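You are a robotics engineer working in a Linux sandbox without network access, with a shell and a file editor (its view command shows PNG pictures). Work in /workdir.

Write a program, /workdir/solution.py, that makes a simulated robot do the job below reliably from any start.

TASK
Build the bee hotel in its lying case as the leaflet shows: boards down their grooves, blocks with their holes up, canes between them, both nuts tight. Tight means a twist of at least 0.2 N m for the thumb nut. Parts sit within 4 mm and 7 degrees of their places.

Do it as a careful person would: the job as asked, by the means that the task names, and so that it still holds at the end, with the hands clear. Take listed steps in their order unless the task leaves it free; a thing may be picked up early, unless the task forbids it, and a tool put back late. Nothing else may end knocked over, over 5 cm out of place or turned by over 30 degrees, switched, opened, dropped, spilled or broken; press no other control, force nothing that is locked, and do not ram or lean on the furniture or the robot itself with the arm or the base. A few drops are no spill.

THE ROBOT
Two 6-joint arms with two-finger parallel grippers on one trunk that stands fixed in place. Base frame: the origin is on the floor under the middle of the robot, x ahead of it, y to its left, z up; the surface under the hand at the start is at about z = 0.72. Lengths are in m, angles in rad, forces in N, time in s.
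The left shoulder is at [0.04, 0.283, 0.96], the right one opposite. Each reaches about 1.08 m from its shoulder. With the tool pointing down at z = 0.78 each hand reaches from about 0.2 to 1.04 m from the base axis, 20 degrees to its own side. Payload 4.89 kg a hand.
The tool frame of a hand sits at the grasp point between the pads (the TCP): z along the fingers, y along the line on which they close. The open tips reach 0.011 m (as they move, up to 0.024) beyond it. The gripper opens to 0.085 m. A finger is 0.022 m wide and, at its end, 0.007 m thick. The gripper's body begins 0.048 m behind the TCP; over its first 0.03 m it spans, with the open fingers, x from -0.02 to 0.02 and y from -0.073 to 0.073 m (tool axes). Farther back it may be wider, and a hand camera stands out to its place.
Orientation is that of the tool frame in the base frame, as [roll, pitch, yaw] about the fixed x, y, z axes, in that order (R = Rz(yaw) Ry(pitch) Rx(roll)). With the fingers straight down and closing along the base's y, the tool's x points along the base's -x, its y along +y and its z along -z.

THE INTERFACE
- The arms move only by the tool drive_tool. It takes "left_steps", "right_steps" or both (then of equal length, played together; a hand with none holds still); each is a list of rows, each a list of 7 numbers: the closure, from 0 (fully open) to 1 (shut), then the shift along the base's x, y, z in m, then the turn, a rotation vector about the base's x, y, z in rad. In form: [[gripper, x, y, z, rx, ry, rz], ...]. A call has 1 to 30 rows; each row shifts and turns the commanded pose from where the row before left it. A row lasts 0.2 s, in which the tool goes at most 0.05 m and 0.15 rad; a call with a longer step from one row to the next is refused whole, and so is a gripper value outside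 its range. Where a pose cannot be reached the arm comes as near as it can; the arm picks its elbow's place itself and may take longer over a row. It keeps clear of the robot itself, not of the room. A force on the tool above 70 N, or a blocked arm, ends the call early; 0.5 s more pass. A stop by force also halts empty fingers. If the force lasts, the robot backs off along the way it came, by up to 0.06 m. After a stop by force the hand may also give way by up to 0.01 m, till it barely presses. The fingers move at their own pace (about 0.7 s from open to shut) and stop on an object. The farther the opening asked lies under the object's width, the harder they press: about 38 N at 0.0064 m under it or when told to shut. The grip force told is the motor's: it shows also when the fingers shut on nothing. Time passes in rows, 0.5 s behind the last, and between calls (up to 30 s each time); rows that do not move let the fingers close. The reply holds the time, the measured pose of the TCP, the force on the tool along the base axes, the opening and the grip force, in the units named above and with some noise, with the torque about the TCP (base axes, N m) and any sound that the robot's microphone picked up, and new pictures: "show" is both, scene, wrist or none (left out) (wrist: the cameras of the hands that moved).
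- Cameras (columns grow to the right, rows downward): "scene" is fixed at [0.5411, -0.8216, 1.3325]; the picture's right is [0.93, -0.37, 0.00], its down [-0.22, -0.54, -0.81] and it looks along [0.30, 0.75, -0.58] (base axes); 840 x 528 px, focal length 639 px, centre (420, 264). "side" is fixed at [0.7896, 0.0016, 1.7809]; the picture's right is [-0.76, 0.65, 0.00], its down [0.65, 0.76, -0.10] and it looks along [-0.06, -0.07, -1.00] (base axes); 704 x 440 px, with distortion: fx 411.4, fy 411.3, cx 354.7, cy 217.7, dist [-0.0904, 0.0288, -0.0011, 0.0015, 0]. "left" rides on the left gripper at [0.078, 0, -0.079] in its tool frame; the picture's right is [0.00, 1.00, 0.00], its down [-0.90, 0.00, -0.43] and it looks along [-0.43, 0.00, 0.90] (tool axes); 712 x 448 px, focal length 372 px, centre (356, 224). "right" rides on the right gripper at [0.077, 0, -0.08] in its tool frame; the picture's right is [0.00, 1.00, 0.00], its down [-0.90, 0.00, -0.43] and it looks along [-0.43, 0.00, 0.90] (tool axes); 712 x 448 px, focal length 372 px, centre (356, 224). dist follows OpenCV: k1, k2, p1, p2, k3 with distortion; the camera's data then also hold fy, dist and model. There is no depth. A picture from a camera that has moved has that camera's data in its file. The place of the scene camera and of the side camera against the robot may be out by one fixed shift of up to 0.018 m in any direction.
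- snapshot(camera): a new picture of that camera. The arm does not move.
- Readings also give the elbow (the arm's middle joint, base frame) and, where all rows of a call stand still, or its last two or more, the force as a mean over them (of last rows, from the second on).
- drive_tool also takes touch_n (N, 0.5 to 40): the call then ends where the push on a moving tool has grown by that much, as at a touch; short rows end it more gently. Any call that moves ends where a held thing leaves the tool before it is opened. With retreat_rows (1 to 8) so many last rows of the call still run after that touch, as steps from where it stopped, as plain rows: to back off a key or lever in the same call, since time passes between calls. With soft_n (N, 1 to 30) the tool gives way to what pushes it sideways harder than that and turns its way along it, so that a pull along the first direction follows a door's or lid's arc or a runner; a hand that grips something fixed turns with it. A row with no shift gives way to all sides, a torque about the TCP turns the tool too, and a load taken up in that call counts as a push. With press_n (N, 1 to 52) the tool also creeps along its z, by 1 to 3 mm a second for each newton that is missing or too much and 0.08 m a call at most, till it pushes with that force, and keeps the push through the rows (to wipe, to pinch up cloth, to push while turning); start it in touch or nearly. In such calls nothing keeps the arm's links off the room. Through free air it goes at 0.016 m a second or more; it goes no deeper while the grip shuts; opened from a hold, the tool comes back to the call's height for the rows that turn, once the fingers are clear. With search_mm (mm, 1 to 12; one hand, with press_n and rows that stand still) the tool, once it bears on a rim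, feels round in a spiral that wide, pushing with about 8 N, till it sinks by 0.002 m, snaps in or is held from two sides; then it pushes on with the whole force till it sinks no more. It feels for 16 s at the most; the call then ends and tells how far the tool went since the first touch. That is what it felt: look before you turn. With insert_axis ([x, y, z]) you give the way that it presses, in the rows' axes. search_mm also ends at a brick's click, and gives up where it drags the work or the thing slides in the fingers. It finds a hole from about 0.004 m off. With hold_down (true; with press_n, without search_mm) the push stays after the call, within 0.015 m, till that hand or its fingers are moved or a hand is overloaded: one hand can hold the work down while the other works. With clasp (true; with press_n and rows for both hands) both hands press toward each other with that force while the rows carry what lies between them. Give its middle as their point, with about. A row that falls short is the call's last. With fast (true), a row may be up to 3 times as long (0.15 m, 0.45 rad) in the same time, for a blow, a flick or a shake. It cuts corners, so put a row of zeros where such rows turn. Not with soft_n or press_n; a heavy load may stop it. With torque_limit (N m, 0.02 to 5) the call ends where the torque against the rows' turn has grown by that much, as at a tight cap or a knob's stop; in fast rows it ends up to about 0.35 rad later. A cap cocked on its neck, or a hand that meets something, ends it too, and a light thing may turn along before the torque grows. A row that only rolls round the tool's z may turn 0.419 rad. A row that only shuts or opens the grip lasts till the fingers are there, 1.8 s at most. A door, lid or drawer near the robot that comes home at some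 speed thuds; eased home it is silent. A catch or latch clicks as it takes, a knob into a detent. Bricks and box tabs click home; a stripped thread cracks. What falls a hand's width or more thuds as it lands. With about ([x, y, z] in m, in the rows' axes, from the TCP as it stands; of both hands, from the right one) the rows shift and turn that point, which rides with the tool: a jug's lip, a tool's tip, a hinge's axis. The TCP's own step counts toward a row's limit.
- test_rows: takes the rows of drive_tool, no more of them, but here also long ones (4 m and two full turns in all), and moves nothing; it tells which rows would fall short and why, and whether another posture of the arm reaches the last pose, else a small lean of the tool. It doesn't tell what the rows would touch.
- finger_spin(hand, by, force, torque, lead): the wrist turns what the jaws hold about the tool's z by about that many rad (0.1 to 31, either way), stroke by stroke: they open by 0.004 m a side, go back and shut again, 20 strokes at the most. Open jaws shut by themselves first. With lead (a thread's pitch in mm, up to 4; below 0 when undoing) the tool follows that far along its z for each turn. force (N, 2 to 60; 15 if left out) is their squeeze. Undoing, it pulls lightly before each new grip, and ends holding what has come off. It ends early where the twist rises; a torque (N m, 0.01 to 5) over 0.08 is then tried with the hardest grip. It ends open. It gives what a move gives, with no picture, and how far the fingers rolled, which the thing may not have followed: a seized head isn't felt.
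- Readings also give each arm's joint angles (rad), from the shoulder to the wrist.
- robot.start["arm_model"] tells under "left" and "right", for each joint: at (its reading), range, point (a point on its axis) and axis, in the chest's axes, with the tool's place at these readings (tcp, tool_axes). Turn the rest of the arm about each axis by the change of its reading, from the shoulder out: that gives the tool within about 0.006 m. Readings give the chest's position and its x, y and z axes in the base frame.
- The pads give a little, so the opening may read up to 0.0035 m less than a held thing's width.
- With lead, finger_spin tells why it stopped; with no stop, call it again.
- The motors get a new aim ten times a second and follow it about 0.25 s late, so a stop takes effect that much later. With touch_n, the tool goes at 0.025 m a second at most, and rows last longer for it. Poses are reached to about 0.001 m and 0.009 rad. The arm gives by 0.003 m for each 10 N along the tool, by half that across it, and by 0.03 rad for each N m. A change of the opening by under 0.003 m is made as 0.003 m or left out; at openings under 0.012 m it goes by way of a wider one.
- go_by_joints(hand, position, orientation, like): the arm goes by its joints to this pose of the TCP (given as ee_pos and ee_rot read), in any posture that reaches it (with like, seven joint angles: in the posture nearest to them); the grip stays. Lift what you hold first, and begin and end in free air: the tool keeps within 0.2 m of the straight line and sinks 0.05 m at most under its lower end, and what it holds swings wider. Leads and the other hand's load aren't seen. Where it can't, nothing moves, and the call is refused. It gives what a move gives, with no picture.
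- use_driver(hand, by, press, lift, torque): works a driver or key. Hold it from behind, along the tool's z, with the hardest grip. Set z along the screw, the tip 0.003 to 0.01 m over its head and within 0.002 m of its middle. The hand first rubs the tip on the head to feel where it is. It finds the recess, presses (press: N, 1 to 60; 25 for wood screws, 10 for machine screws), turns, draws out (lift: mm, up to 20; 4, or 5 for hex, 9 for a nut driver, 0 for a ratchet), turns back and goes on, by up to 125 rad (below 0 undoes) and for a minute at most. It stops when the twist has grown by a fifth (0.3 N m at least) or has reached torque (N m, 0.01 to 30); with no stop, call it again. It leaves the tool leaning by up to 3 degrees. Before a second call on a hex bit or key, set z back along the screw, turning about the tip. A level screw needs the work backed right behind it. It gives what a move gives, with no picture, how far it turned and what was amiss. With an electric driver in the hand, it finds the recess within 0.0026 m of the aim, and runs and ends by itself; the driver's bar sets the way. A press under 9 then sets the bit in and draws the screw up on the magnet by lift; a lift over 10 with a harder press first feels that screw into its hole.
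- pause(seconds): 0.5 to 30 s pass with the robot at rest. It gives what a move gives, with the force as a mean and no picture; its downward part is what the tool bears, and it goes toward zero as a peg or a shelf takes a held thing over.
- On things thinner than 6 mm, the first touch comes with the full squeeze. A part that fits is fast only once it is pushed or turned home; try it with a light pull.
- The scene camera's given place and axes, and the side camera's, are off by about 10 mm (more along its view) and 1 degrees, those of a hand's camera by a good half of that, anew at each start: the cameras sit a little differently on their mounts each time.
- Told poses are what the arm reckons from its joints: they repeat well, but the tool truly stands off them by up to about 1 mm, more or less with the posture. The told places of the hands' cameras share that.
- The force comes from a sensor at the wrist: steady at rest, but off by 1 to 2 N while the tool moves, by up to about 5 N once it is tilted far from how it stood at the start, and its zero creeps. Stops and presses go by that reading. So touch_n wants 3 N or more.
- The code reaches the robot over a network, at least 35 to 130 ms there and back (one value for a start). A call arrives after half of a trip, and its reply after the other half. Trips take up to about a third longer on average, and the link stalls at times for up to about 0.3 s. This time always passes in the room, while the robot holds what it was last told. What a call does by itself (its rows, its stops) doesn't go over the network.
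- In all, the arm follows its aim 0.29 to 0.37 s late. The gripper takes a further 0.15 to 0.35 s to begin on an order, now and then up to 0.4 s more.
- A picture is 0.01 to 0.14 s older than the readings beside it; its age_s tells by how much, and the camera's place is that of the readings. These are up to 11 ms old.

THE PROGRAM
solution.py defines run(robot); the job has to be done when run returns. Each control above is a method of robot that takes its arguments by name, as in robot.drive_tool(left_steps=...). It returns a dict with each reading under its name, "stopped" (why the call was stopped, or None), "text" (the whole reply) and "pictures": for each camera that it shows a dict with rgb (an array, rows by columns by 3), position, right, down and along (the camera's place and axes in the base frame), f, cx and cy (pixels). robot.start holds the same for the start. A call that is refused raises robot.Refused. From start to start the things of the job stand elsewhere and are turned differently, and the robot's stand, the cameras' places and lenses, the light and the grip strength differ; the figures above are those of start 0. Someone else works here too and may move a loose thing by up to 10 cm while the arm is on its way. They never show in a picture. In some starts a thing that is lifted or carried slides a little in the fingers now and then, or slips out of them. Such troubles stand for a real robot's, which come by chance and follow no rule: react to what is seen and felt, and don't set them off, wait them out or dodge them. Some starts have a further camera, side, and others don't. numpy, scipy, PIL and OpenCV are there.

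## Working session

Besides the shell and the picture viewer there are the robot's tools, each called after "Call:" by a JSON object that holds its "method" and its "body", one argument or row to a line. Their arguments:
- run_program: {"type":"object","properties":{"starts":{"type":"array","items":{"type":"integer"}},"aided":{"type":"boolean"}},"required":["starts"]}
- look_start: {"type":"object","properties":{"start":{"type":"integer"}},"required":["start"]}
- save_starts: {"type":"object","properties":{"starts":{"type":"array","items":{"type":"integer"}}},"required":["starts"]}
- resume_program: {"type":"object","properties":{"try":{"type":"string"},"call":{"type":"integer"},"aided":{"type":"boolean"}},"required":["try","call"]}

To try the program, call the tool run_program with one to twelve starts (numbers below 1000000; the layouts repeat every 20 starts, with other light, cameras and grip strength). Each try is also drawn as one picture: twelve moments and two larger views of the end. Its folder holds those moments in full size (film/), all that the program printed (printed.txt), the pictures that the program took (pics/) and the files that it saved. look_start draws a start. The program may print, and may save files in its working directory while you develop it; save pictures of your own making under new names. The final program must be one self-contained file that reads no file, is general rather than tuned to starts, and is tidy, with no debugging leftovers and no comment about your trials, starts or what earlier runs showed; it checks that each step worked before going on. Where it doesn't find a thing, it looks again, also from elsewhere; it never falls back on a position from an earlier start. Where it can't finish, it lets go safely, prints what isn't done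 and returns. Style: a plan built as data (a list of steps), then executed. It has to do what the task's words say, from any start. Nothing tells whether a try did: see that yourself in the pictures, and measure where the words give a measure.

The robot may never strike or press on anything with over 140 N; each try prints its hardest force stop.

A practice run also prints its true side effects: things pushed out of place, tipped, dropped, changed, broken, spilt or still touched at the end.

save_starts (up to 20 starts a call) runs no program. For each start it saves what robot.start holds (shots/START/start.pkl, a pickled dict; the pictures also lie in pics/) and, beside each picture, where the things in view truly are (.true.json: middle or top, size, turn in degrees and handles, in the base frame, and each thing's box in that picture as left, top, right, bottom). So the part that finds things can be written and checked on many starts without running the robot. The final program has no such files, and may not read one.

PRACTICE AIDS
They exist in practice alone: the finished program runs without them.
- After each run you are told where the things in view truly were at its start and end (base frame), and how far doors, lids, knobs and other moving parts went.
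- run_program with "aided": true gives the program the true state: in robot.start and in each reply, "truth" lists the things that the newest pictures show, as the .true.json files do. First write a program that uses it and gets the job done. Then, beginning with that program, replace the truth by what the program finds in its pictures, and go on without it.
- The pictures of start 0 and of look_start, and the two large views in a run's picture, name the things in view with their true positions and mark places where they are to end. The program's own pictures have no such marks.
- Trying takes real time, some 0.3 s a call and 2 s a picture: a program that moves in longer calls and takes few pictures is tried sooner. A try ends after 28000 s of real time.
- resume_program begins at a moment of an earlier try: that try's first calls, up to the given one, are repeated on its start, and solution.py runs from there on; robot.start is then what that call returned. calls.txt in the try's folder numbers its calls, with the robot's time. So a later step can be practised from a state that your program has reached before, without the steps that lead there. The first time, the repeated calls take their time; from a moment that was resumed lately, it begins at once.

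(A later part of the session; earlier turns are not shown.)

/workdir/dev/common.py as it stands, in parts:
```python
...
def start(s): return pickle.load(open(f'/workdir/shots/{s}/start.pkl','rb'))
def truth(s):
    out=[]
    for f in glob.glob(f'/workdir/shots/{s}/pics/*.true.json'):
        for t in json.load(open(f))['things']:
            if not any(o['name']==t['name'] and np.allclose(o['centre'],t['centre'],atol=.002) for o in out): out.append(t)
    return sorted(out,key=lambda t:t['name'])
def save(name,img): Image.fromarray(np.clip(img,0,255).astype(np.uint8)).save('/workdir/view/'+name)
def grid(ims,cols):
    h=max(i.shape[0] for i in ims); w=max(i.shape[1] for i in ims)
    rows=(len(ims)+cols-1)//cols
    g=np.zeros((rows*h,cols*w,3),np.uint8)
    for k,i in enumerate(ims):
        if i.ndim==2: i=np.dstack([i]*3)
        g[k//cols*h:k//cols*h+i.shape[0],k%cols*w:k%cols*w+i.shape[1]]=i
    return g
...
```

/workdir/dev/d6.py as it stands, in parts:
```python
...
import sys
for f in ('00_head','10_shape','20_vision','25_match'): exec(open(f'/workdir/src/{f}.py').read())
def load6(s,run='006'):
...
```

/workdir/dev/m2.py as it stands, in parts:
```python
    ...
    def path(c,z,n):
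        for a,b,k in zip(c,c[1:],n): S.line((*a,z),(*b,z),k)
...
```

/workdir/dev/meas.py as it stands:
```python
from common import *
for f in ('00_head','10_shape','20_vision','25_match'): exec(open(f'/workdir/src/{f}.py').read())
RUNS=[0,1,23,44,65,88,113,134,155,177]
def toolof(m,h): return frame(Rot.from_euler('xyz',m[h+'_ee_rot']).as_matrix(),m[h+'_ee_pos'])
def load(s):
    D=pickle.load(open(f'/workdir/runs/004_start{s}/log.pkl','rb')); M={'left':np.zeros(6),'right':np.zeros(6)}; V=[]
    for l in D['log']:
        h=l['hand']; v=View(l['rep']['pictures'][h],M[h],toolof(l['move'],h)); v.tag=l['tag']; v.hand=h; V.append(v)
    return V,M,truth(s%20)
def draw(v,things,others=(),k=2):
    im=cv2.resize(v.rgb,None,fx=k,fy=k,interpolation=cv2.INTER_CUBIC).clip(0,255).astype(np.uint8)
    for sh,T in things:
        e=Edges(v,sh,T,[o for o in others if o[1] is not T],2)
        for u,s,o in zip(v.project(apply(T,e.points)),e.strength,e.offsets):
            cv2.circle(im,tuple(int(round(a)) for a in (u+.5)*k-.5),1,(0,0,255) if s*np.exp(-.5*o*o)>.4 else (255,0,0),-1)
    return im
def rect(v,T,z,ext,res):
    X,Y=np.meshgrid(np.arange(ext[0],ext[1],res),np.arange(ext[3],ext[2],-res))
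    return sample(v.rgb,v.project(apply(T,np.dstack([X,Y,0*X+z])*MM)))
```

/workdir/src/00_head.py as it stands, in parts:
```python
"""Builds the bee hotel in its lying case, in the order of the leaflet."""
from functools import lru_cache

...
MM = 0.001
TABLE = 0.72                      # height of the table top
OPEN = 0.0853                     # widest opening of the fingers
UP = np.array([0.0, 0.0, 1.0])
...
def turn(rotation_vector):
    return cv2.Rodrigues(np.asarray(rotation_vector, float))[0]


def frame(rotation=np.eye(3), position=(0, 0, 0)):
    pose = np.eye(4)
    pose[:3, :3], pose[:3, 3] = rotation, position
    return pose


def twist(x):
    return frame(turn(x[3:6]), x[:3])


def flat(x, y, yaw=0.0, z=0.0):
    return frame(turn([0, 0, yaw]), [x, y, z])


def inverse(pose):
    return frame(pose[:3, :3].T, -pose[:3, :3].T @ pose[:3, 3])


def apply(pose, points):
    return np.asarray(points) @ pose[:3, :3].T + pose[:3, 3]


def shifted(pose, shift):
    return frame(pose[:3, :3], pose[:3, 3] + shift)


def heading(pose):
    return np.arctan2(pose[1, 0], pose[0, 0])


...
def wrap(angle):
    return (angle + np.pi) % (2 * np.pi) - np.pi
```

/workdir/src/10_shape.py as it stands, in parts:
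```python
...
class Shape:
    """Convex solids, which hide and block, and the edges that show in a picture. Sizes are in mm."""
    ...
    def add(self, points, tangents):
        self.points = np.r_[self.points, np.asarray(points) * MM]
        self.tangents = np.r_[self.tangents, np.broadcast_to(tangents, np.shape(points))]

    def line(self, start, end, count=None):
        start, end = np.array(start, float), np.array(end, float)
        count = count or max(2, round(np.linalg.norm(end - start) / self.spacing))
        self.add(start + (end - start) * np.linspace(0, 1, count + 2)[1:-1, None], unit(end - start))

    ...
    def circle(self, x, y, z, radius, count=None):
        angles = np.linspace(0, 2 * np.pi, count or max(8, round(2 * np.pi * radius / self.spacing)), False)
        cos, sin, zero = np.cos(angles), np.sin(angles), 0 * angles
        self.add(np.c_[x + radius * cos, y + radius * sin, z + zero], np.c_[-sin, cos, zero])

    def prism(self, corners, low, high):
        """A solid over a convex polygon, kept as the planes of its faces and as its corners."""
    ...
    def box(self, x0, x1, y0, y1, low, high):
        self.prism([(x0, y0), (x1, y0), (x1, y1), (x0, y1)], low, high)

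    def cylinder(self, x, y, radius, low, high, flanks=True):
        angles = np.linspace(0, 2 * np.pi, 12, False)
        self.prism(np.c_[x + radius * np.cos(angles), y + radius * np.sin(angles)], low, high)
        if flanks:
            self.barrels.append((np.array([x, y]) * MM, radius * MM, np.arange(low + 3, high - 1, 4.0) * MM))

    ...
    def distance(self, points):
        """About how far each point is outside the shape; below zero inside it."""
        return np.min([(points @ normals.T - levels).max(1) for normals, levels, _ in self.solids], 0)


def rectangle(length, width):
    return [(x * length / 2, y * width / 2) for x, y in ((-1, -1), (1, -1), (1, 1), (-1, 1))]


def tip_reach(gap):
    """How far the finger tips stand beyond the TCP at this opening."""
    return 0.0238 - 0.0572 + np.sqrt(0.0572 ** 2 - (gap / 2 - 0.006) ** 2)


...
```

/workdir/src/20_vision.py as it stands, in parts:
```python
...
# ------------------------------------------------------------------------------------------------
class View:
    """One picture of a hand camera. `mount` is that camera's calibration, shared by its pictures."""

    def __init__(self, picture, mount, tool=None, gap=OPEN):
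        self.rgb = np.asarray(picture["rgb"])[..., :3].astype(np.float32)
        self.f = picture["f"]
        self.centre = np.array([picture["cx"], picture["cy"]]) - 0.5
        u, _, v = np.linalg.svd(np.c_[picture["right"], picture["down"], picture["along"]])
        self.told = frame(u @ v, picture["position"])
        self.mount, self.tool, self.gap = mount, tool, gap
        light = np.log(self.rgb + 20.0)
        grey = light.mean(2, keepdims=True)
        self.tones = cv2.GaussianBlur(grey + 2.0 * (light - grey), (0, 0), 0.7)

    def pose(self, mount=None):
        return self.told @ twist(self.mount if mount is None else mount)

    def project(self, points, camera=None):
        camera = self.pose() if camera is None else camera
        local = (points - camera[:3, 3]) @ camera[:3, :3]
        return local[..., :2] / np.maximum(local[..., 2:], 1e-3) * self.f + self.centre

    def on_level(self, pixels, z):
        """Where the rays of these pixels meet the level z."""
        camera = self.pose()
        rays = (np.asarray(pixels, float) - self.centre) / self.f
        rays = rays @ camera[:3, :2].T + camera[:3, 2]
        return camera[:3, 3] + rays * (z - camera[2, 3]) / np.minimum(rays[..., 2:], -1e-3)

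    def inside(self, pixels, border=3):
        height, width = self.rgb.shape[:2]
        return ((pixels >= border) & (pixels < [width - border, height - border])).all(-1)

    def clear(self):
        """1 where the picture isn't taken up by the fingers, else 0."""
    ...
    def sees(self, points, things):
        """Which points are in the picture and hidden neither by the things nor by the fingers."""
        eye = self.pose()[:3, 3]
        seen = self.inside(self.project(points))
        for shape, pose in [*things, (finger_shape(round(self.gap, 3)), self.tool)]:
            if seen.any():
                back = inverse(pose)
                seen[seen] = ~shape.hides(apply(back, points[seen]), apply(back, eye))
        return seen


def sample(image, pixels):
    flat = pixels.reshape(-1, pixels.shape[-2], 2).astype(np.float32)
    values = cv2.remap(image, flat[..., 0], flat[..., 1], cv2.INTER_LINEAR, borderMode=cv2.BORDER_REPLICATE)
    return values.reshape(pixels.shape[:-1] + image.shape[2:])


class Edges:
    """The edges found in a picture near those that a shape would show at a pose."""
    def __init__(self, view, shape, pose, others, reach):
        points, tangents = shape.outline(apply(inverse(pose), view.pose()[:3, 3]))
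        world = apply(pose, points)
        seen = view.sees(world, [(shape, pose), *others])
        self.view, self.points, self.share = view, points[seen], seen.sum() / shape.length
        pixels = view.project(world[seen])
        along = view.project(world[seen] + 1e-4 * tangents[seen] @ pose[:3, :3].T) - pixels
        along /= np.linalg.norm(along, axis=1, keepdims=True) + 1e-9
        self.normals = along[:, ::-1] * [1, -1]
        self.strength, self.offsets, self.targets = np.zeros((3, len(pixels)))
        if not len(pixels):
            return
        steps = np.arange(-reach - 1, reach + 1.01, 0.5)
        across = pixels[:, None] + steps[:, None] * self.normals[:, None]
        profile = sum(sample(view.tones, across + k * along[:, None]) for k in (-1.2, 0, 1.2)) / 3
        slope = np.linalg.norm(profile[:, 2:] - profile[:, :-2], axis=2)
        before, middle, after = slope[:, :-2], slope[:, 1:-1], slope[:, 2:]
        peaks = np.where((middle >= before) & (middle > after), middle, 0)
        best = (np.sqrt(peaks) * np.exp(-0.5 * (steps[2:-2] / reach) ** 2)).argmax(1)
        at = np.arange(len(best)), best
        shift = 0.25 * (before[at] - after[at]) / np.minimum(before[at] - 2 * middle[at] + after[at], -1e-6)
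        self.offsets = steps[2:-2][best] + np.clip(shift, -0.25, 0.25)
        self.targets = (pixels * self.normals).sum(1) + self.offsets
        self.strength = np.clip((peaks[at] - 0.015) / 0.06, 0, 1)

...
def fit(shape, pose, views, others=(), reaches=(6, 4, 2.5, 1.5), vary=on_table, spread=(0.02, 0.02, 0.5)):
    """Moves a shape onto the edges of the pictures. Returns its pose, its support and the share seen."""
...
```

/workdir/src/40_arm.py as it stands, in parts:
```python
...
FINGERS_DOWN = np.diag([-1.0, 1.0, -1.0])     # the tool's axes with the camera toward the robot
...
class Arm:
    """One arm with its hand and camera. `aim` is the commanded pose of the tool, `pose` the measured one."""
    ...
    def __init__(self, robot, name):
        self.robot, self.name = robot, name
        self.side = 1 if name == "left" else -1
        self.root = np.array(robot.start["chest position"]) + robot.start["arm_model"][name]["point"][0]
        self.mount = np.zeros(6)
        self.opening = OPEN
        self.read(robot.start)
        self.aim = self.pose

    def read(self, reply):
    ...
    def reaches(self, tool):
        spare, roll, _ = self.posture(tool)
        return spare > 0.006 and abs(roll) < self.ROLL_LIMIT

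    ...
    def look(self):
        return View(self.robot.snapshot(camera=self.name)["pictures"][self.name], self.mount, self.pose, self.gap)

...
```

```bash
cd /workdir && cp -r src dev/src_old && sed -i "s#/workdir/src/{f}#/workdir/dev/src_old/{f}#" dev/meas.py dev/d6.py && cat > src/15_parts.py <<'E'
# ------------------------------------------------------------------------------------------------
# The kit. Each shape stands on z = 0; the case has its bottom wall's inner face at y = 0.
# ------------------------------------------------------------------------------------------------
FLOOR, WALL, ROOF, POST, STUD = 8.0, 58.0, 65.0, 50.2, 68.5     # heights in the case, mm
ROOF_HALF = [(0, 190.2), (115.25, 95.35), (107.75, 86.25), (0, 175.7)]
TIMBER_HOLES = [(x, y) for x in (-15, 0, 15) for y in (-9, 9)]
CLAY_HOLES = [(x, y) for x in (-16.5, -5.5, 5.5, 16.5) for y in (-11, 0, 11)]


def mirrored(corners, side):
    return [(side * x, y) for x, y in corners]


def ring(radius, count=12):
    return [(radius * np.cos(angle), radius * np.sin(angle)) for angle in np.linspace(0, 2 * np.pi, count, False)]


def case_shape():
    shape = Shape()
    shape.path([(-96.9, 90), (-96.9, -11.8), (96.9, -11.8), (96.9, 90)], WALL)
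    shape.path([(-25.6, 0), (25.6, 0)], WALL)
    shape.box(-97, 97, -12, -5, 0, WALL)
    shape.box(-25.5, 25.5, -12, 0, 0, WALL)
    shape.prism([(-85, 0), (85, 0), (85, 100), (0, 175), (-85, 100)], 0, FLOOR)
    shape.circle(0, 162.1, POST + 0.2, 6.1)
    shape.cylinder(0, 162, 5.8, 0, POST, False)
    for side in (-1, 1):
        shape.path(mirrored([(25.6, 0), (25.6, -5), (34.4, -5), (34.4, 0), (85, 0), (85, 78.55), (90, 78.55),
                             (90, 91.5), (85, 91.5), (85, 99.6)], side), WALL)
        shape.path(mirrored(ROOF_HALF, side), ROOF)
        shape.prism(mirrored(ROOF_HALF, side), 0, ROOF)
        for x, y in mirrored([(25.6, 0), (34.4, 0), (85, 78.55), (85, 91.5)], side):
            shape.line((x, y, WALL - 30), (x, y, WALL), 6)
        for x0, x1, y0, y1 in (90, 97, -12, 97), (85, 97, 0, 78.5), (85, 90, 91.5, 99.6), (34.5, 97, -12, 0):
            shape.box(side * x0, side * x1, y0, y1, 0, WALL)
        shape.circle(side * 42, 110.05, POST + 0.2, 7)
        shape.circle(side * 42, 110.05, STUD, 2.1)
        shape.cylinder(side * 42, 110, 6.5, 0, POST, False)
        shape.cylinder(side * 42, 110, 2.3, POST, STUD - 0.5, False)
    return shape


def board_shape(length, thickness, grooves=()):
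    shape, corners = Shape(), rectangle(length, thickness)
    near = -thickness / 2
    notches = [corner for x in grooves for corner in
               ((x - 4.45, near), (x - 4.45, near + 5), (x + 4.45, near + 5), (x + 4.45, near))]
    shape.path([corners[0], *notches, *corners[1:]], 49.8, True)
    for side in (-1, 1):
        shape.line((side * length / 2, near, 49.8), (side * length / 2, -near, 49.8), 8)
    for x, y in [*corners, *(corner for corner in notches if corner[1] == near)]:
        shape.line((x, y, 30), (x, y, 49), 5)
    shape.prism(corners, 0, 49.8)
    return shape


def block_shape(holes, radius):
    shape = Shape()
    shape.path(rectangle(49.5, 38.2), 63.4, True)
    shape.path(rectangle(48.8, 37.4), 0, True)
    for x, y in rectangle(49.0, 37.6):
        shape.line((x, y, 2), (x, y, 62), 14)
    for x, y in holes:
        shape.circle(x, y, 64.2, radius)
    shape.prism(rectangle(49.0, 37.6), 0, 63.5)
    return shape


def cane_shape():
    shape = Shape(2.0)
    shape.circle(0, 0, 66.2, 7.7)
    shape.circle(0, 0, 65.5, 12.0)
    shape.circle(0, 0, 0, 12.0)
    shape.cylinder(0, 0, 12.2, 0, 65.5)
    return shape


def gable_shape():
    shape, corners = Shape(), [(0, 61.2), (81.1, -5.9), (81.1, -16.6), (-81.1, -16.6), (-81.1, -5.9)]
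    lug = [(14, -6), (14, 7.8), (-14, 7.8), (-14, -6)]
    shape.path(corners, 8.2, True)
    shape.path([(3.75, 14.2), (3.75, 43.8), (-3.75, 43.8), (-3.75, 14.2)], 8.2, True)
    shape.path(lug, 25.7, True)
    for side in (-1, 1):
        shape.circle(side * 42, 0, 8.2, 3.5, 16)
    shape.prism(corners, 0, 8)
    shape.prism(lug, 8, 25.6)
    return shape


def nut_shape():
    shape = Shape(2.0)
    shape.circle(0, 0, 23, 13)
    shape.circle(0, 0, 11.6, 13)
    shape.circle(0, 0, 0, 8.4)
    shape.cylinder(0, 0, 13, 11.6, 23)
    shape.cylinder(0, 0, 8.4, 0, 11.6, False)
    return shape


class Kind:
    """A kind of thing. Its upper face, at `level`, has `tone` at the points `face` and is dark at `holes`.

    `period` is the turn after which it looks the same (0 if it is round), `foot` how high it stands.
    """

    def __init__(self, name, shape, level, tone, face, holes=(), period=2 * np.pi, foot=0.0):
        self.name, self.shape, self.period = name, shape, period
        self.level, self.foot, self.tone = level * MM, foot * MM, np.array(tone)
        self.face, self.holes = (np.array([(x, y, level) for x, y in points]).reshape(-1, 3) * MM
                                 for points in (face, holes))
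        corners = np.concatenate([solid[2] for solid in shape.solids])
        self.height, self.radius = corners[:, 2].max(), np.linalg.norm(corners[:, :2], axis=1).max()

    def likeness(self, tones):
        spread = np.array([0.07, 0.11, 0.35]) + 0.2 * np.abs(self.tone)
        return np.exp(-0.5 * (((tones - self.tone) / spread) ** 2).sum(-1))


CASE = Kind("case", case_shape(), ROOF, (-0.44, 0.0, -0.28),
            [(side * 111.5 * k, 183 - 92 * k) for side in (-1, 1) for k in np.linspace(0.05, 0.95, 16)])
SHELF = Kind("shelf", board_shape(177.6, 11.9, (-30, 30)), 49.8, (0.05, 0.1, 0.0),
             [(x, 2) for x in range(-84, 85, 8)], foot=5)
DIVIDER = Kind("divider", board_shape(87.5, 8.0), 49.8, (0.05, 0.1, 0.0),
               [(x, 0) for x in range(-40, 41, 5)], period=np.pi, foot=5)
TIMBER = Kind("timber block", block_shape(TIMBER_HOLES, 3.6), 63.8, (-0.02, 0.0, 0.1),
              [(x, y) for x in (-21, -7.5, 7.5, 21) for y in (-14, 0, 14)], TIMBER_HOLES, np.pi)
CLAY = Kind("clay block", block_shape(CLAY_HOLES, 2.7), 63.8, (0.48, 0.03, -0.4),
            [(x, y) for x in (-21, -11, 0, 11, 21) for y in (-5.5, 5.5)], CLAY_HOLES, np.pi)
CANE = Kind("cane", cane_shape(), 66, (-0.03, 0.13, 0.05), ring(10), ring(3, 6), 0)
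GABLE = Kind("gable", gable_shape(), 8.2, (0.0, 0.52, -0.1),
             [(side * x, y) for side in (-1, 1) for x, y in ((65, -8), (52, 6), (28, -10), (28, 20), (12, 38))],
             [(0, y) for y in (24, 29, 34)])
NUT = Kind("nut", nut_shape(), 23.3, (0.05, 0.52, -0.2), ring(8) + ring(3, 4), period=0)


class Thing:
    """A thing of some kind and where it was last seen."""

    def __init__(self, kind, pose, quality=0.0):
        self.kind, self.pose, self.quality = kind, pose, quality

    @property
    def solid(self):
        return self.kind.shape, self.pose

    @property
    def position(self):
        return self.pose[:3, 3]


E
python3 - <<'E'
p='/workdir/src/20_vision.py'; s=open(p).read()
s=s.replace('''class View:
    """One picture of a hand camera. `mount` is that camera's calibration, shared by its pictures."""

    def __init__(self, picture, mount, tool=None, gap=OPEN):
        self.rgb = np.asarray(picture["rgb"])[..., :3].astype(np.float32)
''','''class Camera:
    """What is learnt about a hand camera: how far it sits off its told place, and the table's tone in it."""

    def __init__(self):
        self.mount, self.table_tone = np.zeros(6), np.zeros(3, np.float32)


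class View:
    """One picture of a hand camera. Its tones are red over green, green over blue and brightness, as logs."""

    def __init__(self, picture, camera, tool, gap):
''')
s=s.replace('''        self.mount, self.tool, self.gap = mount, tool, gap
        light = np.log(self.rgb + 20.0)
        grey = light.mean(2, keepdims=True)
        self.tones = cv2.GaussianBlur(grey + 2.0 * (light - grey), (0, 0), 0.7)
''','''        self.camera, self.tool, self.gap = camera, tool, gap
        red, green, blue = cv2.split(np.log(np.asarray(picture["rgb"], np.float32)[..., :3] + 20))
        self.tones = cv2.GaussianBlur(cv2.merge([red - green, green - blue, (red + green + blue) / 3]), (0, 0), 0.7)
''')
s=s.replace("twist(self.mount if","twist(self.camera.mount if").replace("self.rgb.shape","self.tones.shape")
s=s.replace("np.clip((peaks[at] - 0.015) / 0.06, 0, 1)","np.clip((peaks[at] - 0.009) / 0.035, 0, 1)")
s=s.replace('''        return seen


def sample''','''        return seen

    def tones_at(self, pixels):
        """The tones at these pixels, against that of the table."""
        return sample(self.tones, pixels) - self.camera.table_tone


def sample''')
open(p,'w').write(s)
E
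cat > src/25_match.py <<'E'
def darkness(tones):
    return np.clip((-tones[..., 2] - 0.4) / 0.4, 0, 1)


class TopView:
    """A picture redrawn as seen from above at one height, with the direction of its edges."""

    def __init__(self, view, z, step, centre=None, radius=0.0):
        height, width = view.tones.shape[:2]
        corners = view.on_level([(0, 0), (width, 0), (0, height), (width, height)], z)[:, :2]
        if centre is None:
            centre, radius = view.pose()[:2, 3], 0.42
        low = np.maximum(corners.min(0), np.array(centre[:2]) - radius)
        high = np.maximum(np.minimum(corners.max(0), np.array(centre[:2]) + radius), low + 4 * step)
        self.origin, self.step = low, step
        xs, ys = np.meshgrid(np.arange(low[0], high[0], step), np.arange(low[1], high[1], step))
        pixels = view.project(np.dstack([xs, ys, np.full_like(xs, z)]))
        self.valid = (view.inside(pixels) * sample(view.clear(), pixels)).astype(np.float32)
        self.tones = view.tones_at(pixels)
        smooth = cv2.GaussianBlur(self.tones, (0, 0), 0.6)
        dx, dy = (cv2.Sobel(smooth, cv2.CV_32F, k, 1 - k) / 8 for k in (1, 0))
        cos, sin = (dx * dx - dy * dy).sum(2), 2 * (dx * dy).sum(2)
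        power = np.hypot(cos, sin) + 1e-9
        weight = np.clip((np.sqrt(power) - 0.007) / 0.03, 0, 1) * self.valid / power
        self.edges = [cos * weight, sin * weight]

    def mean_at(self, image, points, weights=1.0):
        """For each cell, the mean of the image over a pattern of points laid around that cell."""
        cells = np.round(points[:, :2] / self.step).astype(int)
        low = np.minimum(cells.min(0), 0)
        kernel = np.zeros((np.maximum(cells.max(0), 0) - low + 1)[::-1], np.float32)
        np.add.at(kernel, tuple((cells - low).T[::-1]), weights / len(points))
        return cv2.filter2D(image, -1, kernel, anchor=tuple(map(int, -low)), borderType=cv2.BORDER_CONSTANT)

    def matches(self, kind, yaws, least):
        """Peaks (score, x, y, yaw) where the outline of a kind's top meets edges, with the right tones inside."""
        top = np.abs(kind.shape.points[:, 2] - kind.level) < 1 * MM
        points, tangents = kind.shape.points[top], kind.shape.tangents[top]
        likeness = (kind.likeness(self.tones) * self.valid).astype(np.float32)
        dark = darkness(self.tones) * self.valid
        if likeness.sum() * self.step ** 2 < 1e-4:
            return []
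        best, best_yaw = np.zeros((2,) + likeness.shape, np.float32)
        for yaw in yaws:
            spin = turn([0, 0, yaw]).T
            normal = 2 * (np.arctan2(tangents[:, 1], tangents[:, 0]) + yaw) + np.pi
            score = (self.mean_at(self.edges[0], points @ spin, np.cos(normal))
                     + self.mean_at(self.edges[1], points @ spin, np.sin(normal)))
            score *= self.mean_at(likeness, kind.face @ spin)
            if len(kind.holes):
                score *= self.mean_at(dark, kind.holes @ spin)
            best_yaw[score > best] = yaw
            best = np.maximum(best, score)
        rows, columns = np.nonzero((best > least) & (best >= cv2.dilate(best, np.ones((9, 9)))))
        return sorted(((best[r, c], *(self.origin + np.array([c, r]) * self.step), best_yaw[r, c])
                       for r, c in zip(rows, columns)), reverse=True)


def tone_match(kind, pose, view, others=()):
    """How well the picture has the tones of a kind's upper face at a pose, from 0 to 1."""
    match = 1.0
    for points, test in (kind.face, kind.likeness), (kind.holes, darkness):
        world = apply(pose, points + 0.5 * MM * UP)
        world = world[view.sees(world, [(kind.shape, pose), *others])]
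        if len(world):
            match *= test(view.tones_at(view.project(world))).mean()
    return match


def judge(kind, pose, views, others=(), **options):
    """Fits a thing to the pictures, starting at a pose. Its quality tells how sure it is that it is there."""
    pose, support, share = fit(kind.shape, pose, views, others, **options)
    tones = max(tone_match(kind, pose, view, others) for view in views)
    return Thing(kind, pose, support * min(1.0, tones / 0.5) * min(1.0, share / 0.4))


def spot(kind, view, centre=None, radius=0.0, others=()):
    """The things of a kind that a picture seems to show, the surest first."""
    step = 0.0016 if kind.radius < 0.1 else 0.0025
    top = TopView(view, TABLE + kind.foot + kind.level, step, centre, radius + kind.radius)
    yaws = np.arange(0, kind.period, 1.8 * step / kind.radius) if kind.period else [0.0]
    found = [judge(kind, flat(x, y, yaw, TABLE + kind.foot), [view], others)
             for _, x, y, yaw in top.matches(kind, yaws, 0.08)[:10]]
    return sorted(found, key=lambda thing: -thing.quality)


E
cat > dev/lib.py <<'E'
from common import *
import time
np.set_printoptions(precision=3,suppress=True,linewidth=170)
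for f in sorted(glob.glob('/workdir/src/*.py')): exec(compile(open(f).read(),f,'exec'))
KINDS={'hotel case':CASE,'grooved shelf':SHELF,'divider':DIVIDER,'timber block':TIMBER,'clay block':CLAY,'bamboo cane':CANE,'yellow gable':GABLE,'thumb nut':NUT}
def tthing(t):
    k=KINDS[t['name']]; T=flat(*t['centre'][:2],np.radians(t['yaw']),t['foot_top_z'][0])
    return Thing(k,T@flat(0,{CASE:-.0895,GABLE:-.0225}.get(k,0)))
def mkview(pic,cam,tool,gap,**kw):
    v=View(pic,cam,tool,gap); v.rgb=pic['rgb']; v.__dict__.update(kw); return v
def old(run,s):
    D=pickle.load(open(f'/workdir/runs/{run}_start{s}/log.pkl','rb')); C={h:Camera() for h in ('left','right')}; V=[]
    for l in D['log']:
        h=l['hand']
        if run=='006': V.append(mkview(l['pic'],C[h],l['tool'],l['gap'],tag=l['tag'],hand=h))
        else: V.append(mkview(l['rep']['pictures'][h],C[h],frame(Rot.from_euler('xyz',l['move'][h+'_ee_rot']).as_matrix(),l['move'][h+'_ee_pos']),OPEN,tag=l['tag'],hand=h))
    cal=pickle.load(open('/workdir/dev/'+('cal6.pkl' if run=='006' else 'cal.pkl'),'rb'))
    for h in C:
        C[h].mount[:]=cal[s,h][0]+(0 if run=='006' else np.r_[0,-.0013,.0027,0,0,0])
        P=np.array([(x,y,.72) for x in np.arange(.46,.85,.01) for y in np.arange(-.55,.33,.01)]); ref=[]
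        for v in V:
            if v.tag=='survey' and v.hand==h: u=v.project(P); ref.append(v.tones_at(u[v.inside(u)]))
        C[h].table_tone=np.median(np.concatenate(ref),0)
    return V,C,[tthing(t) for t in (D['truth'] if run=='006' else truth(s%20))]
OLD=[('006',s) for s in (2,5,26,50,72,99)]+[('004',s) for s in (0,1,23,44,65,88,113,134,155,177)]
def draw(v,things,others=(),k=2):
    im=cv2.resize(v.rgb,None,fx=k,fy=k,interpolation=cv2.INTER_CUBIC).clip(0,255).astype(np.uint8)
    for sh,T in things:
        e=Edges(v,sh,T,[o for o in others if o[1] is not T],2)
        for u,s,o in zip(v.project(apply(T,e.points)),e.strength,e.offsets):
            cv2.circle(im,tuple(int(round(a)) for a in (u+.5)*k-.5),1,(0,0,255) if s*np.exp(-.5*o*o)>.4 else (255,0,0),-1)
    return im
def rect(v,T,z,ext,res):
    X,Y=np.meshgrid(np.arange(ext[0],ext[1],res),np.arange(ext[3],ext[2],-res))
    return sample(v.rgb,v.project(apply(T,np.dstack([X,Y,0*X+z])*MM)))
E
cat > dev/t1.py <<'E'
from lib import *
import sys
S={k:[[],[],0.] for k in KINDS.values()}
for run,s in OLD[int(sys.argv[1]):6:2]:
    V,C,tr=old(run,s)
    for k in S:
        best={id(t):0 for t in tr if t.kind is k}
        for i,v in enumerate(V):
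            if v.tag!='survey': continue
            t0=time.time(); F=spot(k,v); S[k][2]+=time.time()-t0
            for f in F:
                m=[t for t in tr if t.kind is k and np.linalg.norm((t.position-f.position)[:2])<.006 and (not k.period or abs(wrap((heading(t.pose)-heading(f.pose))*2*np.pi/k.period))<.2)]
                if m: best[id(m[0])]=max(best[id(m[0])],f.quality)
                else: S[k][1].append((round(f.quality,2),s,i,*np.round(f.position[:2],2).tolist()))
        S[k][0]+=best.values()
for k,(a,b,t) in S.items(): print(k.name,np.round(sorted(a)[:6],2),[tuple(map(float,x)) for x in sorted(b,reverse=True)[:4]],round(t/18,2))
E
cd dev; (python3 t1.py 0 > /tmp/a &  python3 t1.py 1 > /tmp/b; wait); cat /tmp/a /tmp/b
```

```text
case [0.95 0.95 0.98] [(0.6, 26.0, 0.0, 0.67, -0.08), (0.59, 2.0, 1.0, 0.77, -0.05), (0.57, 26.0, 0.0, 0.69, -0.07), (0.54, 26.0, 3.0, 0.77, 0.02)] 3.27
shelf [0.82 0.9  0.96] [(0.87, 26.0, 3.0, 0.71, -0.05), (0.87, 26.0, 2.0, 0.71, -0.05), (0.87, 2.0, 2.0, 0.7, -0.11), (0.86, 72.0, 3.0, 0.6, -0.12)] 5.19
divider [0.89 0.93 0.94 0.95 0.96 0.98] [(0.88, 72.0, 0.0, 0.64, -0.22), (0.84, 26.0, 2.0, 0.71, 0.02), (0.83, 72.0, 2.0, 0.77, 0.09), (0.81, 72.0, 19.0, 0.78, 0.12)] 1.46
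timber block [0.87 0.9  0.9  0.91 0.92 0.96] [(0.69, 2.0, 0.0, 0.82, -0.32), (0.59, 2.0, 0.0, 0.82, -0.33), (0.56, 26.0, 0.0, 0.82, -0.35), (0.55, 2.0, 1.0, 0.82, -0.33)] 1.3
clay block [0.9  0.9  0.91 0.92 0.93 0.93] [(0.68, 72.0, 1.0, 0.86, -0.32), (0.68, 72.0, 1.0, 0.84, -0.4), (0.68, 2.0, 0.0, 0.88, -0.29), (0.66, 26.0, 1.0, 0.9, -0.33)] 1.28
cane [0.73 0.77 0.77 0.78 0.79 0.79] [(0.45, 72.0, 2.0, 0.76, -0.29), (0.29, 26.0, 2.0, 0.75, -0.24), (0.28, 26.0, 2.0, 0.76, -0.23), (0.27, 72.0, 1.0, 0.76, -0.33)] 0.12
gable [0.93 0.94 0.95] [(0.48, 26.0, 3.0, 0.64, -0.26), (0.38, 72.0, 3.0, 0.55, -0.39), (0.36, 26.0, 3.0, 0.62, -0.28), (0.32, 2.0, 0.0, 0.51, -0.26)] 5.59
nut [0.78 0.81 0.85] [(0.87, 2.0, 3.0, 0.8, -0.5), (0.87, 2.0, 1.0, 0.8, -0.5), (0.86, 72.0, 0.0, 0.66, -0.57), (0.85, 26.0, 2.0, 0.88, -0.42)] 0.12
case [0.92 0.95 0.96] [(0.61, 50.0, 0.0, 0.61, -0.1), (0.6, 5.0, 0.0, 0.65, -0.11), (0.58, 5.0, 20.0, 0.73, -0.13), (0.54, 50.0, 20.0, 0.69, -0.14)] 3.24
shelf [0.92 0.93 0.94] [(0.91, 50.0, 19.0, 0.62, -0.07), (0.89, 5.0, 19.0, 0.67, -0.08), (0.87, 5.0, 3.0, 0.67, -0.08), (0.86, 5.0, 3.0, 0.66, -0.07)] 5.22
divider [0.9  0.94 0.95 0.96 0.96 0.96] [(0.87, 5.0, 0.0, 0.73, -0.16), (0.81, 5.0, 0.0, 0.74, -0.16), (0.81, 5.0, 0.0, 0.72, -0.16), (0.78, 99.0, 2.0, 0.76, 0.0)] 1.45
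timber block [0.71 0.76 0.78 0.83 0.89 0.91] [(0.64, 5.0, 0.0, 0.8, -0.35), (0.55, 5.0, 0.0, 0.8, -0.36), (0.53, 5.0, 2.0, 0.8, -0.36), (0.52, 50.0, 3.0, 0.82, -0.26)] 1.3
clay block [0.76 0.76 0.85 0.86 0.89 0.9 ] [(0.64, 5.0, 0.0, 0.88, -0.34), (0.62, 5.0, 1.0, 0.9, -0.25), (0.62, 5.0, 1.0, 0.89, -0.33), (0.62, 5.0, 1.0, 0.88, -0.35)] 1.3
cane [0.75 0.77 0.79 0.79 0.8  0.8 ] [(0.26, 5.0, 2.0, 0.78, -0.23), (0.25, 50.0, 2.0, 0.81, -0.27), (0.24, 50.0, 3.0, 0.71, 0.08), (0.22, 50.0, 3.0, 0.81, -0.27)] 0.11
gable [0.86 0.93 0.95] [(0.31, 50.0, 3.0, 0.64, -0.31), (0.3, 50.0, 0.0, 0.66, -0.3), (0.29, 50.0, 3.0, 0.66, -0.3), (0.26, 5.0, 3.0, 0.65, -0.31)] 5.54
nut [0.78 0.85 0.9 ] [(0.88, 5.0, 3.0, 0.71, -0.5), (0.85, 50.0, 3.0, 0.75, -0.49), (0.85, 5.0, 1.0, 0.71, -0.5), (0.85, 5.0, 0.0, 0.71, -0.5)] 0.14
```

```bash
cd /workdir && ls runs/006_start2 runs/006_start2/pics | head -30; head -20 runs/006_start2/calls.txt | cut -c1-200; du -sh runs; df -h . | tail -1; python3 - <<'E'
import sys; sys.path.insert(0,'dev')
from common import *
for s in range(20):
    tr=truth(s); g=lambda n:[t for t in tr if t['name']==n]
    print(s,'case',g('hotel case')[0]['centre'][:2],g('hotel case')[0]['yaw'],'shelf',[t['centre'][:2]+[t['yaw']] for t in g('grooved shelf')],'nut',[t['centre'][:2] for t in g('thumb nut')],'maxy cane',max(t['centre'][1] for t in g('bamboo cane')),len(tr))
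E
```

```text
runs/006_start2:
calls.txt
film
film.png
log.pkl
pics
printed.txt
solution.py

runs/006_start2/pics:
000_left.json
000_left.png
000_right.json
000_right.png
000_scene.json
000_scene.png
000_side.json
000_side.png
003_right.json
003_right.png
006_right.json
006_right.png
008_right.json
008_right.png
011_right.json
011_right.png
013_right.json
013_right.png
015_right.json
015_right.png
1 2.5 s drive_tool
2 4.8 s drive_tool
3 4.8 s snapshot
4 7.3 s drive_tool
5 7.3 s snapshot
6 10.0 s drive_tool
7 10.1 s snapshot
8 12.3 s drive_tool
9 12.5 s snapshot
10 15.2 s drive_tool
11 15.3 s snapshot
12 17.2 s drive_tool
13 17.2 s snapshot
14 20.1 s drive_tool
15 20.1 s snapshot
16 22.8 s drive_tool
17 22.9 s snapshot
18 27.4 s drive_tool
19 27.4 s snapshot
20 30.3 s drive_tool
941M	runs
/dev/vda        252G  2.5G   79G   3% /
0 case [0.808, -0.098] -97.0 shelf [[0.958, 0.175, -90.0]] nut [[0.829, 0.3]] maxy cane 0.216 16
1 case [0.849, -0.111] -93.0 shelf [[1.008, 0.155, -86.0]] nut [[0.949, 0.31]] maxy cane 0.17 16
2 case [0.792, -0.129] -94.0 shelf [[0.925, 0.186, -96.0]] nut [[0.76, 0.264]] maxy cane 0.122 16
3 case [0.688, -0.105] -88.0 shelf [[0.815, 0.148, -90.0]] nut [[0.815, 0.322]] maxy cane 0.242 16
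4 case [0.722, -0.184] -86.0 shelf [[0.925, 0.081, -74.0]] nut [[0.768, 0.238]] maxy cane 0.154 16
5 case [0.759, -0.067] -80.0 shelf [[0.896, 0.205, -86.0]] nut [[0.696, 0.336]] maxy cane 0.279 16
6 case [0.805, -0.048] -96.0 shelf [[0.888, 0.223, -95.0]] nut [[0.762, 0.315]] maxy cane 0.251 16
7 case [0.809, -0.126] -84.0 shelf [[0.948, 0.179, -91.0]] nut [[0.735, 0.273]] maxy cane 0.222 16
8 case [0.769, -0.076] -83.0 shelf [[0.863, 0.187, -89.0]] nut [[0.688, 0.297]] maxy cane 0.237 16
9 case [0.754, -0.165] -100.0 shelf [[0.913, 0.1, -101.0]] nut [[0.695, 0.248]] maxy cane 0.074 16
10 case [0.718, -0.067] -87.0 shelf [[0.897, 0.203, -91.0]] nut [[0.853, 0.38]] maxy cane 0.254 16
11 case [0.782, -0.06] -102.0 shelf [[0.92, 0.203, -89.0]] nut [[0.741, 0.324]] maxy cane 0.207 16
12 case [0.689, -0.131] -91.0 shelf [[0.836, 0.156, -99.0]] nut [[0.657, 0.354]] maxy cane 0.23 16
13 case [0.849, -0.105] -77.0 shelf [[0.948, 0.17, -101.0]] nut [[0.781, 0.314]] maxy cane 0.236 16
14 case [0.768, -0.175] -179.0 shelf [[0.939, 0.109, -88.0]] nut [[0.758, 0.26]] maxy cane 0.141 16
15 case [0.724, -0.136] 87.0 shelf [[0.881, 0.117, -87.0]] nut [[0.83, 0.272]] maxy cane 0.225 16
16 case [0.778, -0.044] -97.0 shelf [[0.936, 0.223, -95.0]] nut [[0.811, 0.317]] maxy cane 0.213 16
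17 case [0.817, -0.162] -95.0 shelf [[0.88, 0.106, -91.0]] nut [[0.831, 0.258]] maxy cane 0.156 16
18 case [0.689, -0.054] -97.0 shelf [[0.84, 0.23, -93.0]] nut [[0.657, 0.303]] maxy cane 0.244 16
19 case [0.734, -0.158] -90.0 shelf [[0.824, 0.087, -84.0]] nut [[0.813, 0.265]] maxy cane 0.166 16
```

```bash
cd /workdir/dev && python3 -c "
from lib import *
V,C,tr=old('006',72)
sh=[t for t in tr if t.kind is SHELF][0]
T,_,_=fit(SHELF.shape,sh.pose,V[28:31]); T=shifted(T,[0,0,-.005])
ims=[rect(V[i],T,z,(-120,120,-75,30),.4) for i in (28,29,30) for z in (20,26)]
save('a.png',grid(ims,2))
"
```

```text
(no output)
```

View /workdir/view/a.png

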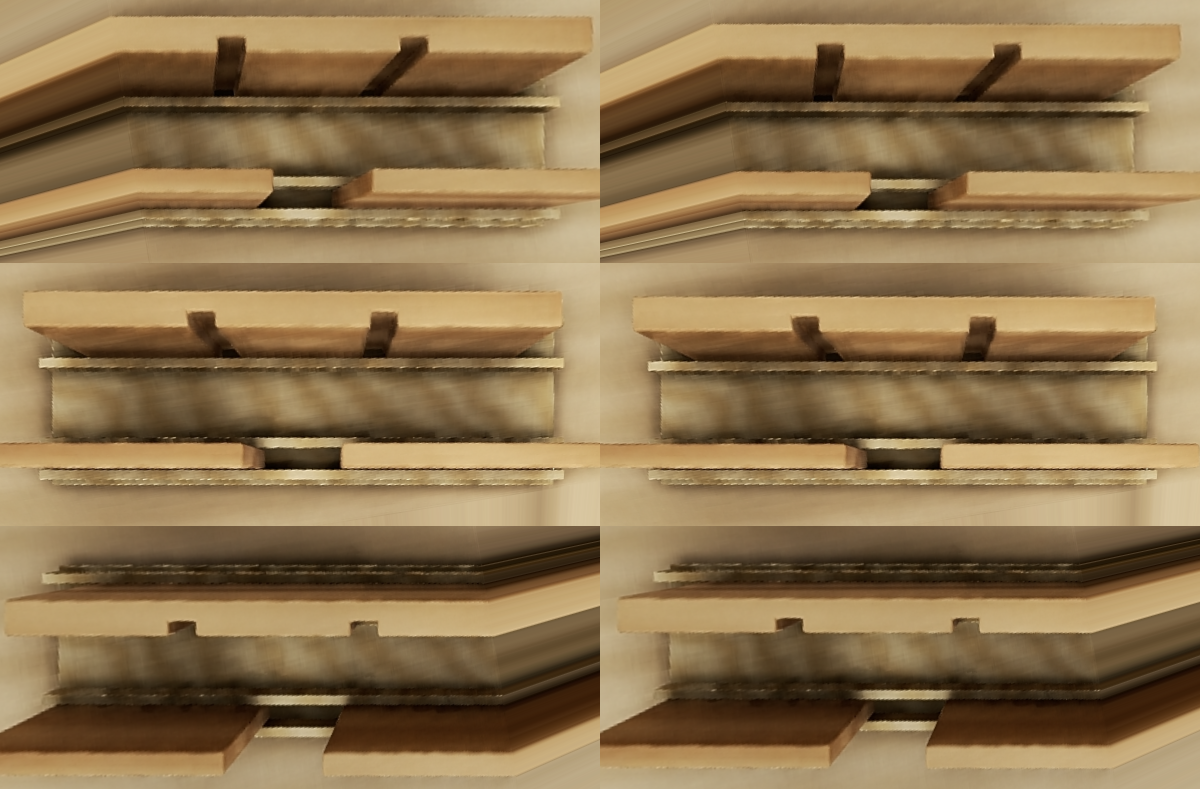

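```bash
cd /workdir && python3 - <<'E'
p='src/15_parts.py'; s=open(p).read()
s=s.replace('''    for side in (-1, 1):
        shape.line((side * length / 2, near, 49.8), (side * length / 2, -near, 49.8), 8)
''','''    for side in (-1, 1):
        shape.line((side * length / 2, near, 49.8), (side * length / 2, -near, 49.8), round(length / 7))
''')
s=s.replace('''    shape.prism(corners, 0, 49.8)
    return shape
''','''    shape.box(-length / 2, length / 2, near + 5, -near, 0, 49.8)
    ends = [corners[0][0], *(x for x, y in notches if y == near), corners[1][0]]
    for x0, x1 in zip(ends[::2], ends[1::2]):
        shape.box(x0, x1, near, -near, 0, 49.8)
    return shape


def rack_shape():
    """The rack, in the frame of the shelf that stands in it."""
    shape = Shape()
    shape.box(-105, 105, -61, 14, -5, 15)
    return shape
''')
s=s.replace('''

class Thing:''','''RACK = Kind("rack", rack_shape(), 15, (0.0, 0.0, 0.0), [])


class Thing:''')
open(p,'w').write(s)
p='src/25_match.py'; s=open(p).read()
s=s.replace("step = 0.0016 if kind.radius < 0.1 else 0.0025","step = 0.0016 if kind.radius < 0.06 else 0.0026")
open(p,'w').write(s)
p='src/40_arm.py'; s=open(p).read()
s=s.replace("self.mount = np.zeros(6)","self.camera = Camera()").replace("self.mount, self.pose","self.camera, self.pose")
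open(p,'w').write(s)
E
cat > src/45_grips.py <<'E'
# ------------------------------------------------------------------------------------------------
# Grips
# ------------------------------------------------------------------------------------------------
Grip = namedtuple("Grip", "hold width lean cost")     # hold: the tool's pose in the frame of the part


def make_grip(tips, yaw, lean, width):
    """The fingers' tips at a point of the part, the tool leaning about the line on which they close."""
    lean, width = np.radians(lean), width * MM
    hold = (flat(tips[0] * MM, tips[1] * MM, yaw, tips[2] * MM) @ frame(turn([0, lean, 0]) @ FINGERS_DOWN)
            @ frame(position=(0, 0, -tip_reach(width))))
    return Grip(hold, width, abs(lean), 4 * abs(lean) + abs(tips[0]) / 30)


def board_grips(thickness, offsets):
    return [make_grip((x, 0, 28 - abs(lean) / 8), yaw, lean, thickness)
            for x in offsets for yaw in (0, np.pi) for lean in range(-35, 36, 5)]


SMALL_LEANS = (0, -8, 8, -16, 16, -24, 24, -32, 32)
BLOCK_GRIPS = [make_grip((0, 0, 52 - abs(lean) / 3), yaw, lean, width)
               for yaw, width in ((np.pi / 2, 49), (0, 37.6)) for lean in SMALL_LEANS]
GRIPS = {
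    SHELF: board_grips(12, (0, -15, 15, -45, 45, -60, 60)),
    DIVIDER: board_grips(8, (0, -12, 12, -22, 22)),
    TIMBER: BLOCK_GRIPS,
    CLAY: BLOCK_GRIPS,
    CANE: [make_grip((0, 0, 56 - abs(lean) / 3), 0, lean, 24.5) for lean in SMALL_LEANS],
    GABLE: [make_grip((0, 0.9, 11 + abs(lean) / 6), yaw, lean, width)
            for yaw, width in ((0, 13.8), (np.pi, 13.8), (np.pi / 2, 28), (-np.pi / 2, 28)) for lean in SMALL_LEANS],
    NUT: [make_grip((0, 0, 16 - abs(lean) / 5), 0, lean, 26) for lean in SMALL_LEANS],
}


@lru_cache(None)
def hand_points(gap):
    """Points on the outside of the fingers, the gripper's body and its cameras, in the tool frame."""
    half, tip = gap / 2 / MM, tip_reach(gap) / MM
    rows = [(11, half, tip), (11, half + 3.5, tip), (11, half + 7, tip), (11, half + 10, tip - 3),
            (11, half + 13, tip - 6), (11, half + 13, tip - 18), (11, half + 14, tip - 30),
            (14, half + 27, tip - 42), (17, half + 33, tip - 56), (20, 15, -48), (20, 45, -48), (20, 70, -62),
            (40, 40, -90), (40, 0, -90)]
    points = [(x, side * y, z) for width, y, z in rows for x in np.linspace(-width, width, 5) for side in (-1, 1)]
    points += [(x, y, z) for x, z in ((65, -80), (84, -72), (104, -82), (-58, -80)) for y in (-22, 0, 22)]
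    return np.array(points) * MM


def clearance(tool, gap, things):
    """How far the hand stays from the table and from the things."""
    points = apply(tool, hand_points(round(gap, 4)))
    least = 5 * (points[:, 2].min() - TABLE)
    for thing in things:
        if np.linalg.norm(thing.position - tool[:3, 3]) < thing.kind.radius + 0.17:
            least = min(least, thing.kind.shape.distance(apply(inverse(thing.pose), points)).min())
    return least


def alike(kind, pose):
    """The poses at which a thing of this kind takes up the same room as at this one."""
    return [pose @ flat(0, 0, yaw) for yaw in np.arange(0, 6.28, kind.period or np.pi / 12)]


E
sed -i 's/^from functools import lru_cache/from collections import namedtuple\nfrom functools import lru_cache/' src/00_head.py
cat > dev/t2.py <<'E'
from lib import *
class R: pass
PL=[(SHELF,0,85,8,0),(DIVIDER,-30,39.5,8,np.pi/2),(DIVIDER,30,39.5,8,np.pi/2),(TIMBER,-59.5,20,8,0),(TIMBER,59.5,59,8,0),(CLAY,-59.5,59,8,0),(CLAY,59.5,20,8,0),(CANE,-13,66,8,0),(CANE,13,66,8,0),(GABLE,0,110,50,0),(NUT,-42,110,58,0),(NUT,42,110,58,0)]
for s in range(20):
    r=R(); r.start=start(s); r.start.setdefault('stopped',None); A=[Arm(r,'left'),Arm(r,'right')]; tr=[tthing(t) for t in truth(s)]; C=[t for t in tr if t.kind is CASE][0]; out=[]
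    def ok(a,P,g,up=None):
        T=P@g.hold; return a.reaches(T) and a.reaches(shifted(T,[0,0,(.8-P[2,3]) if up is None else up]))
    for k,x,y,z,yaw in PL:
        seat=C.pose@flat(x*MM,y*MM,yaw,z*MM)
        for t in tr:
            if t.kind is not k: continue
            G=sorted(GRIPS[k],key=lambda g:g.cost); best=None
            for g in G:
                if k not in (SHELF,DIVIDER) and (g.lean or g.width==.0376): continue
                for a in A:
                    if any(ok(a,P,g,.02) for P in alike(k,t.pose)) and any(ok(a,P,g) for P in alike(k,seat)): best=(a,g); break
                if best: break
            if best is None:
                pk=[g for g in G for a in A if any(ok(a,P,g,.02) for P in alike(k,t.pose))]
                out.append(f'{k.name[:4]}:RELAY{round(np.degrees(pk[0].lean)) if pk else "X"}')
            elif best[1].cost: out.append(f'{k.name[:4]}:{best[0].name[0]}{round(np.degrees(best[1].lean))}/{round((best[1].cost-4*best[1].lean)*30)}')
    print(s,sorted(set(out)))
E
cd dev && time python3 t2.py
```

```text
0 ['clay:RELAY16', 'nut:RELAY0', 'shel:l15/0']
1 ['cane:RELAY0', 'divi:l30/0', 'divi:l5/0', 'nut:RELAY0', 'shel:RELAYX']
2 ['nut:RELAY0', 'shel:l5/0']
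3 []
4 ['divi:l5/0', 'nut:RELAY0', 'shel:l5/0']
5 []
6 ['nut:RELAY0']
7 ['cane:RELAY0', 'divi:l5/0', 'nut:RELAY0', 'shel:l5/0']
8 ['clay:RELAY8']
9 ['nut:RELAY0']
10 []
11 []
12 []
13 ['cane:RELAY0', 'clay:RELAY8', 'divi:l10/0', 'nut:RELAY0', 'shel:RELAYX']
14 ['cane:RELAY0', 'divi:l5/0', 'nut:RELAY0', 'shel:RELAY10']
15 ['divi:l5/0']
16 []
17 ['divi:l10/0', 'nut:RELAY0', 'shel:l20/0']
18 []
19 ['nut:RELAY0']
real	0m2.025s
user	0m2.006s
sys	0m0.137s
```

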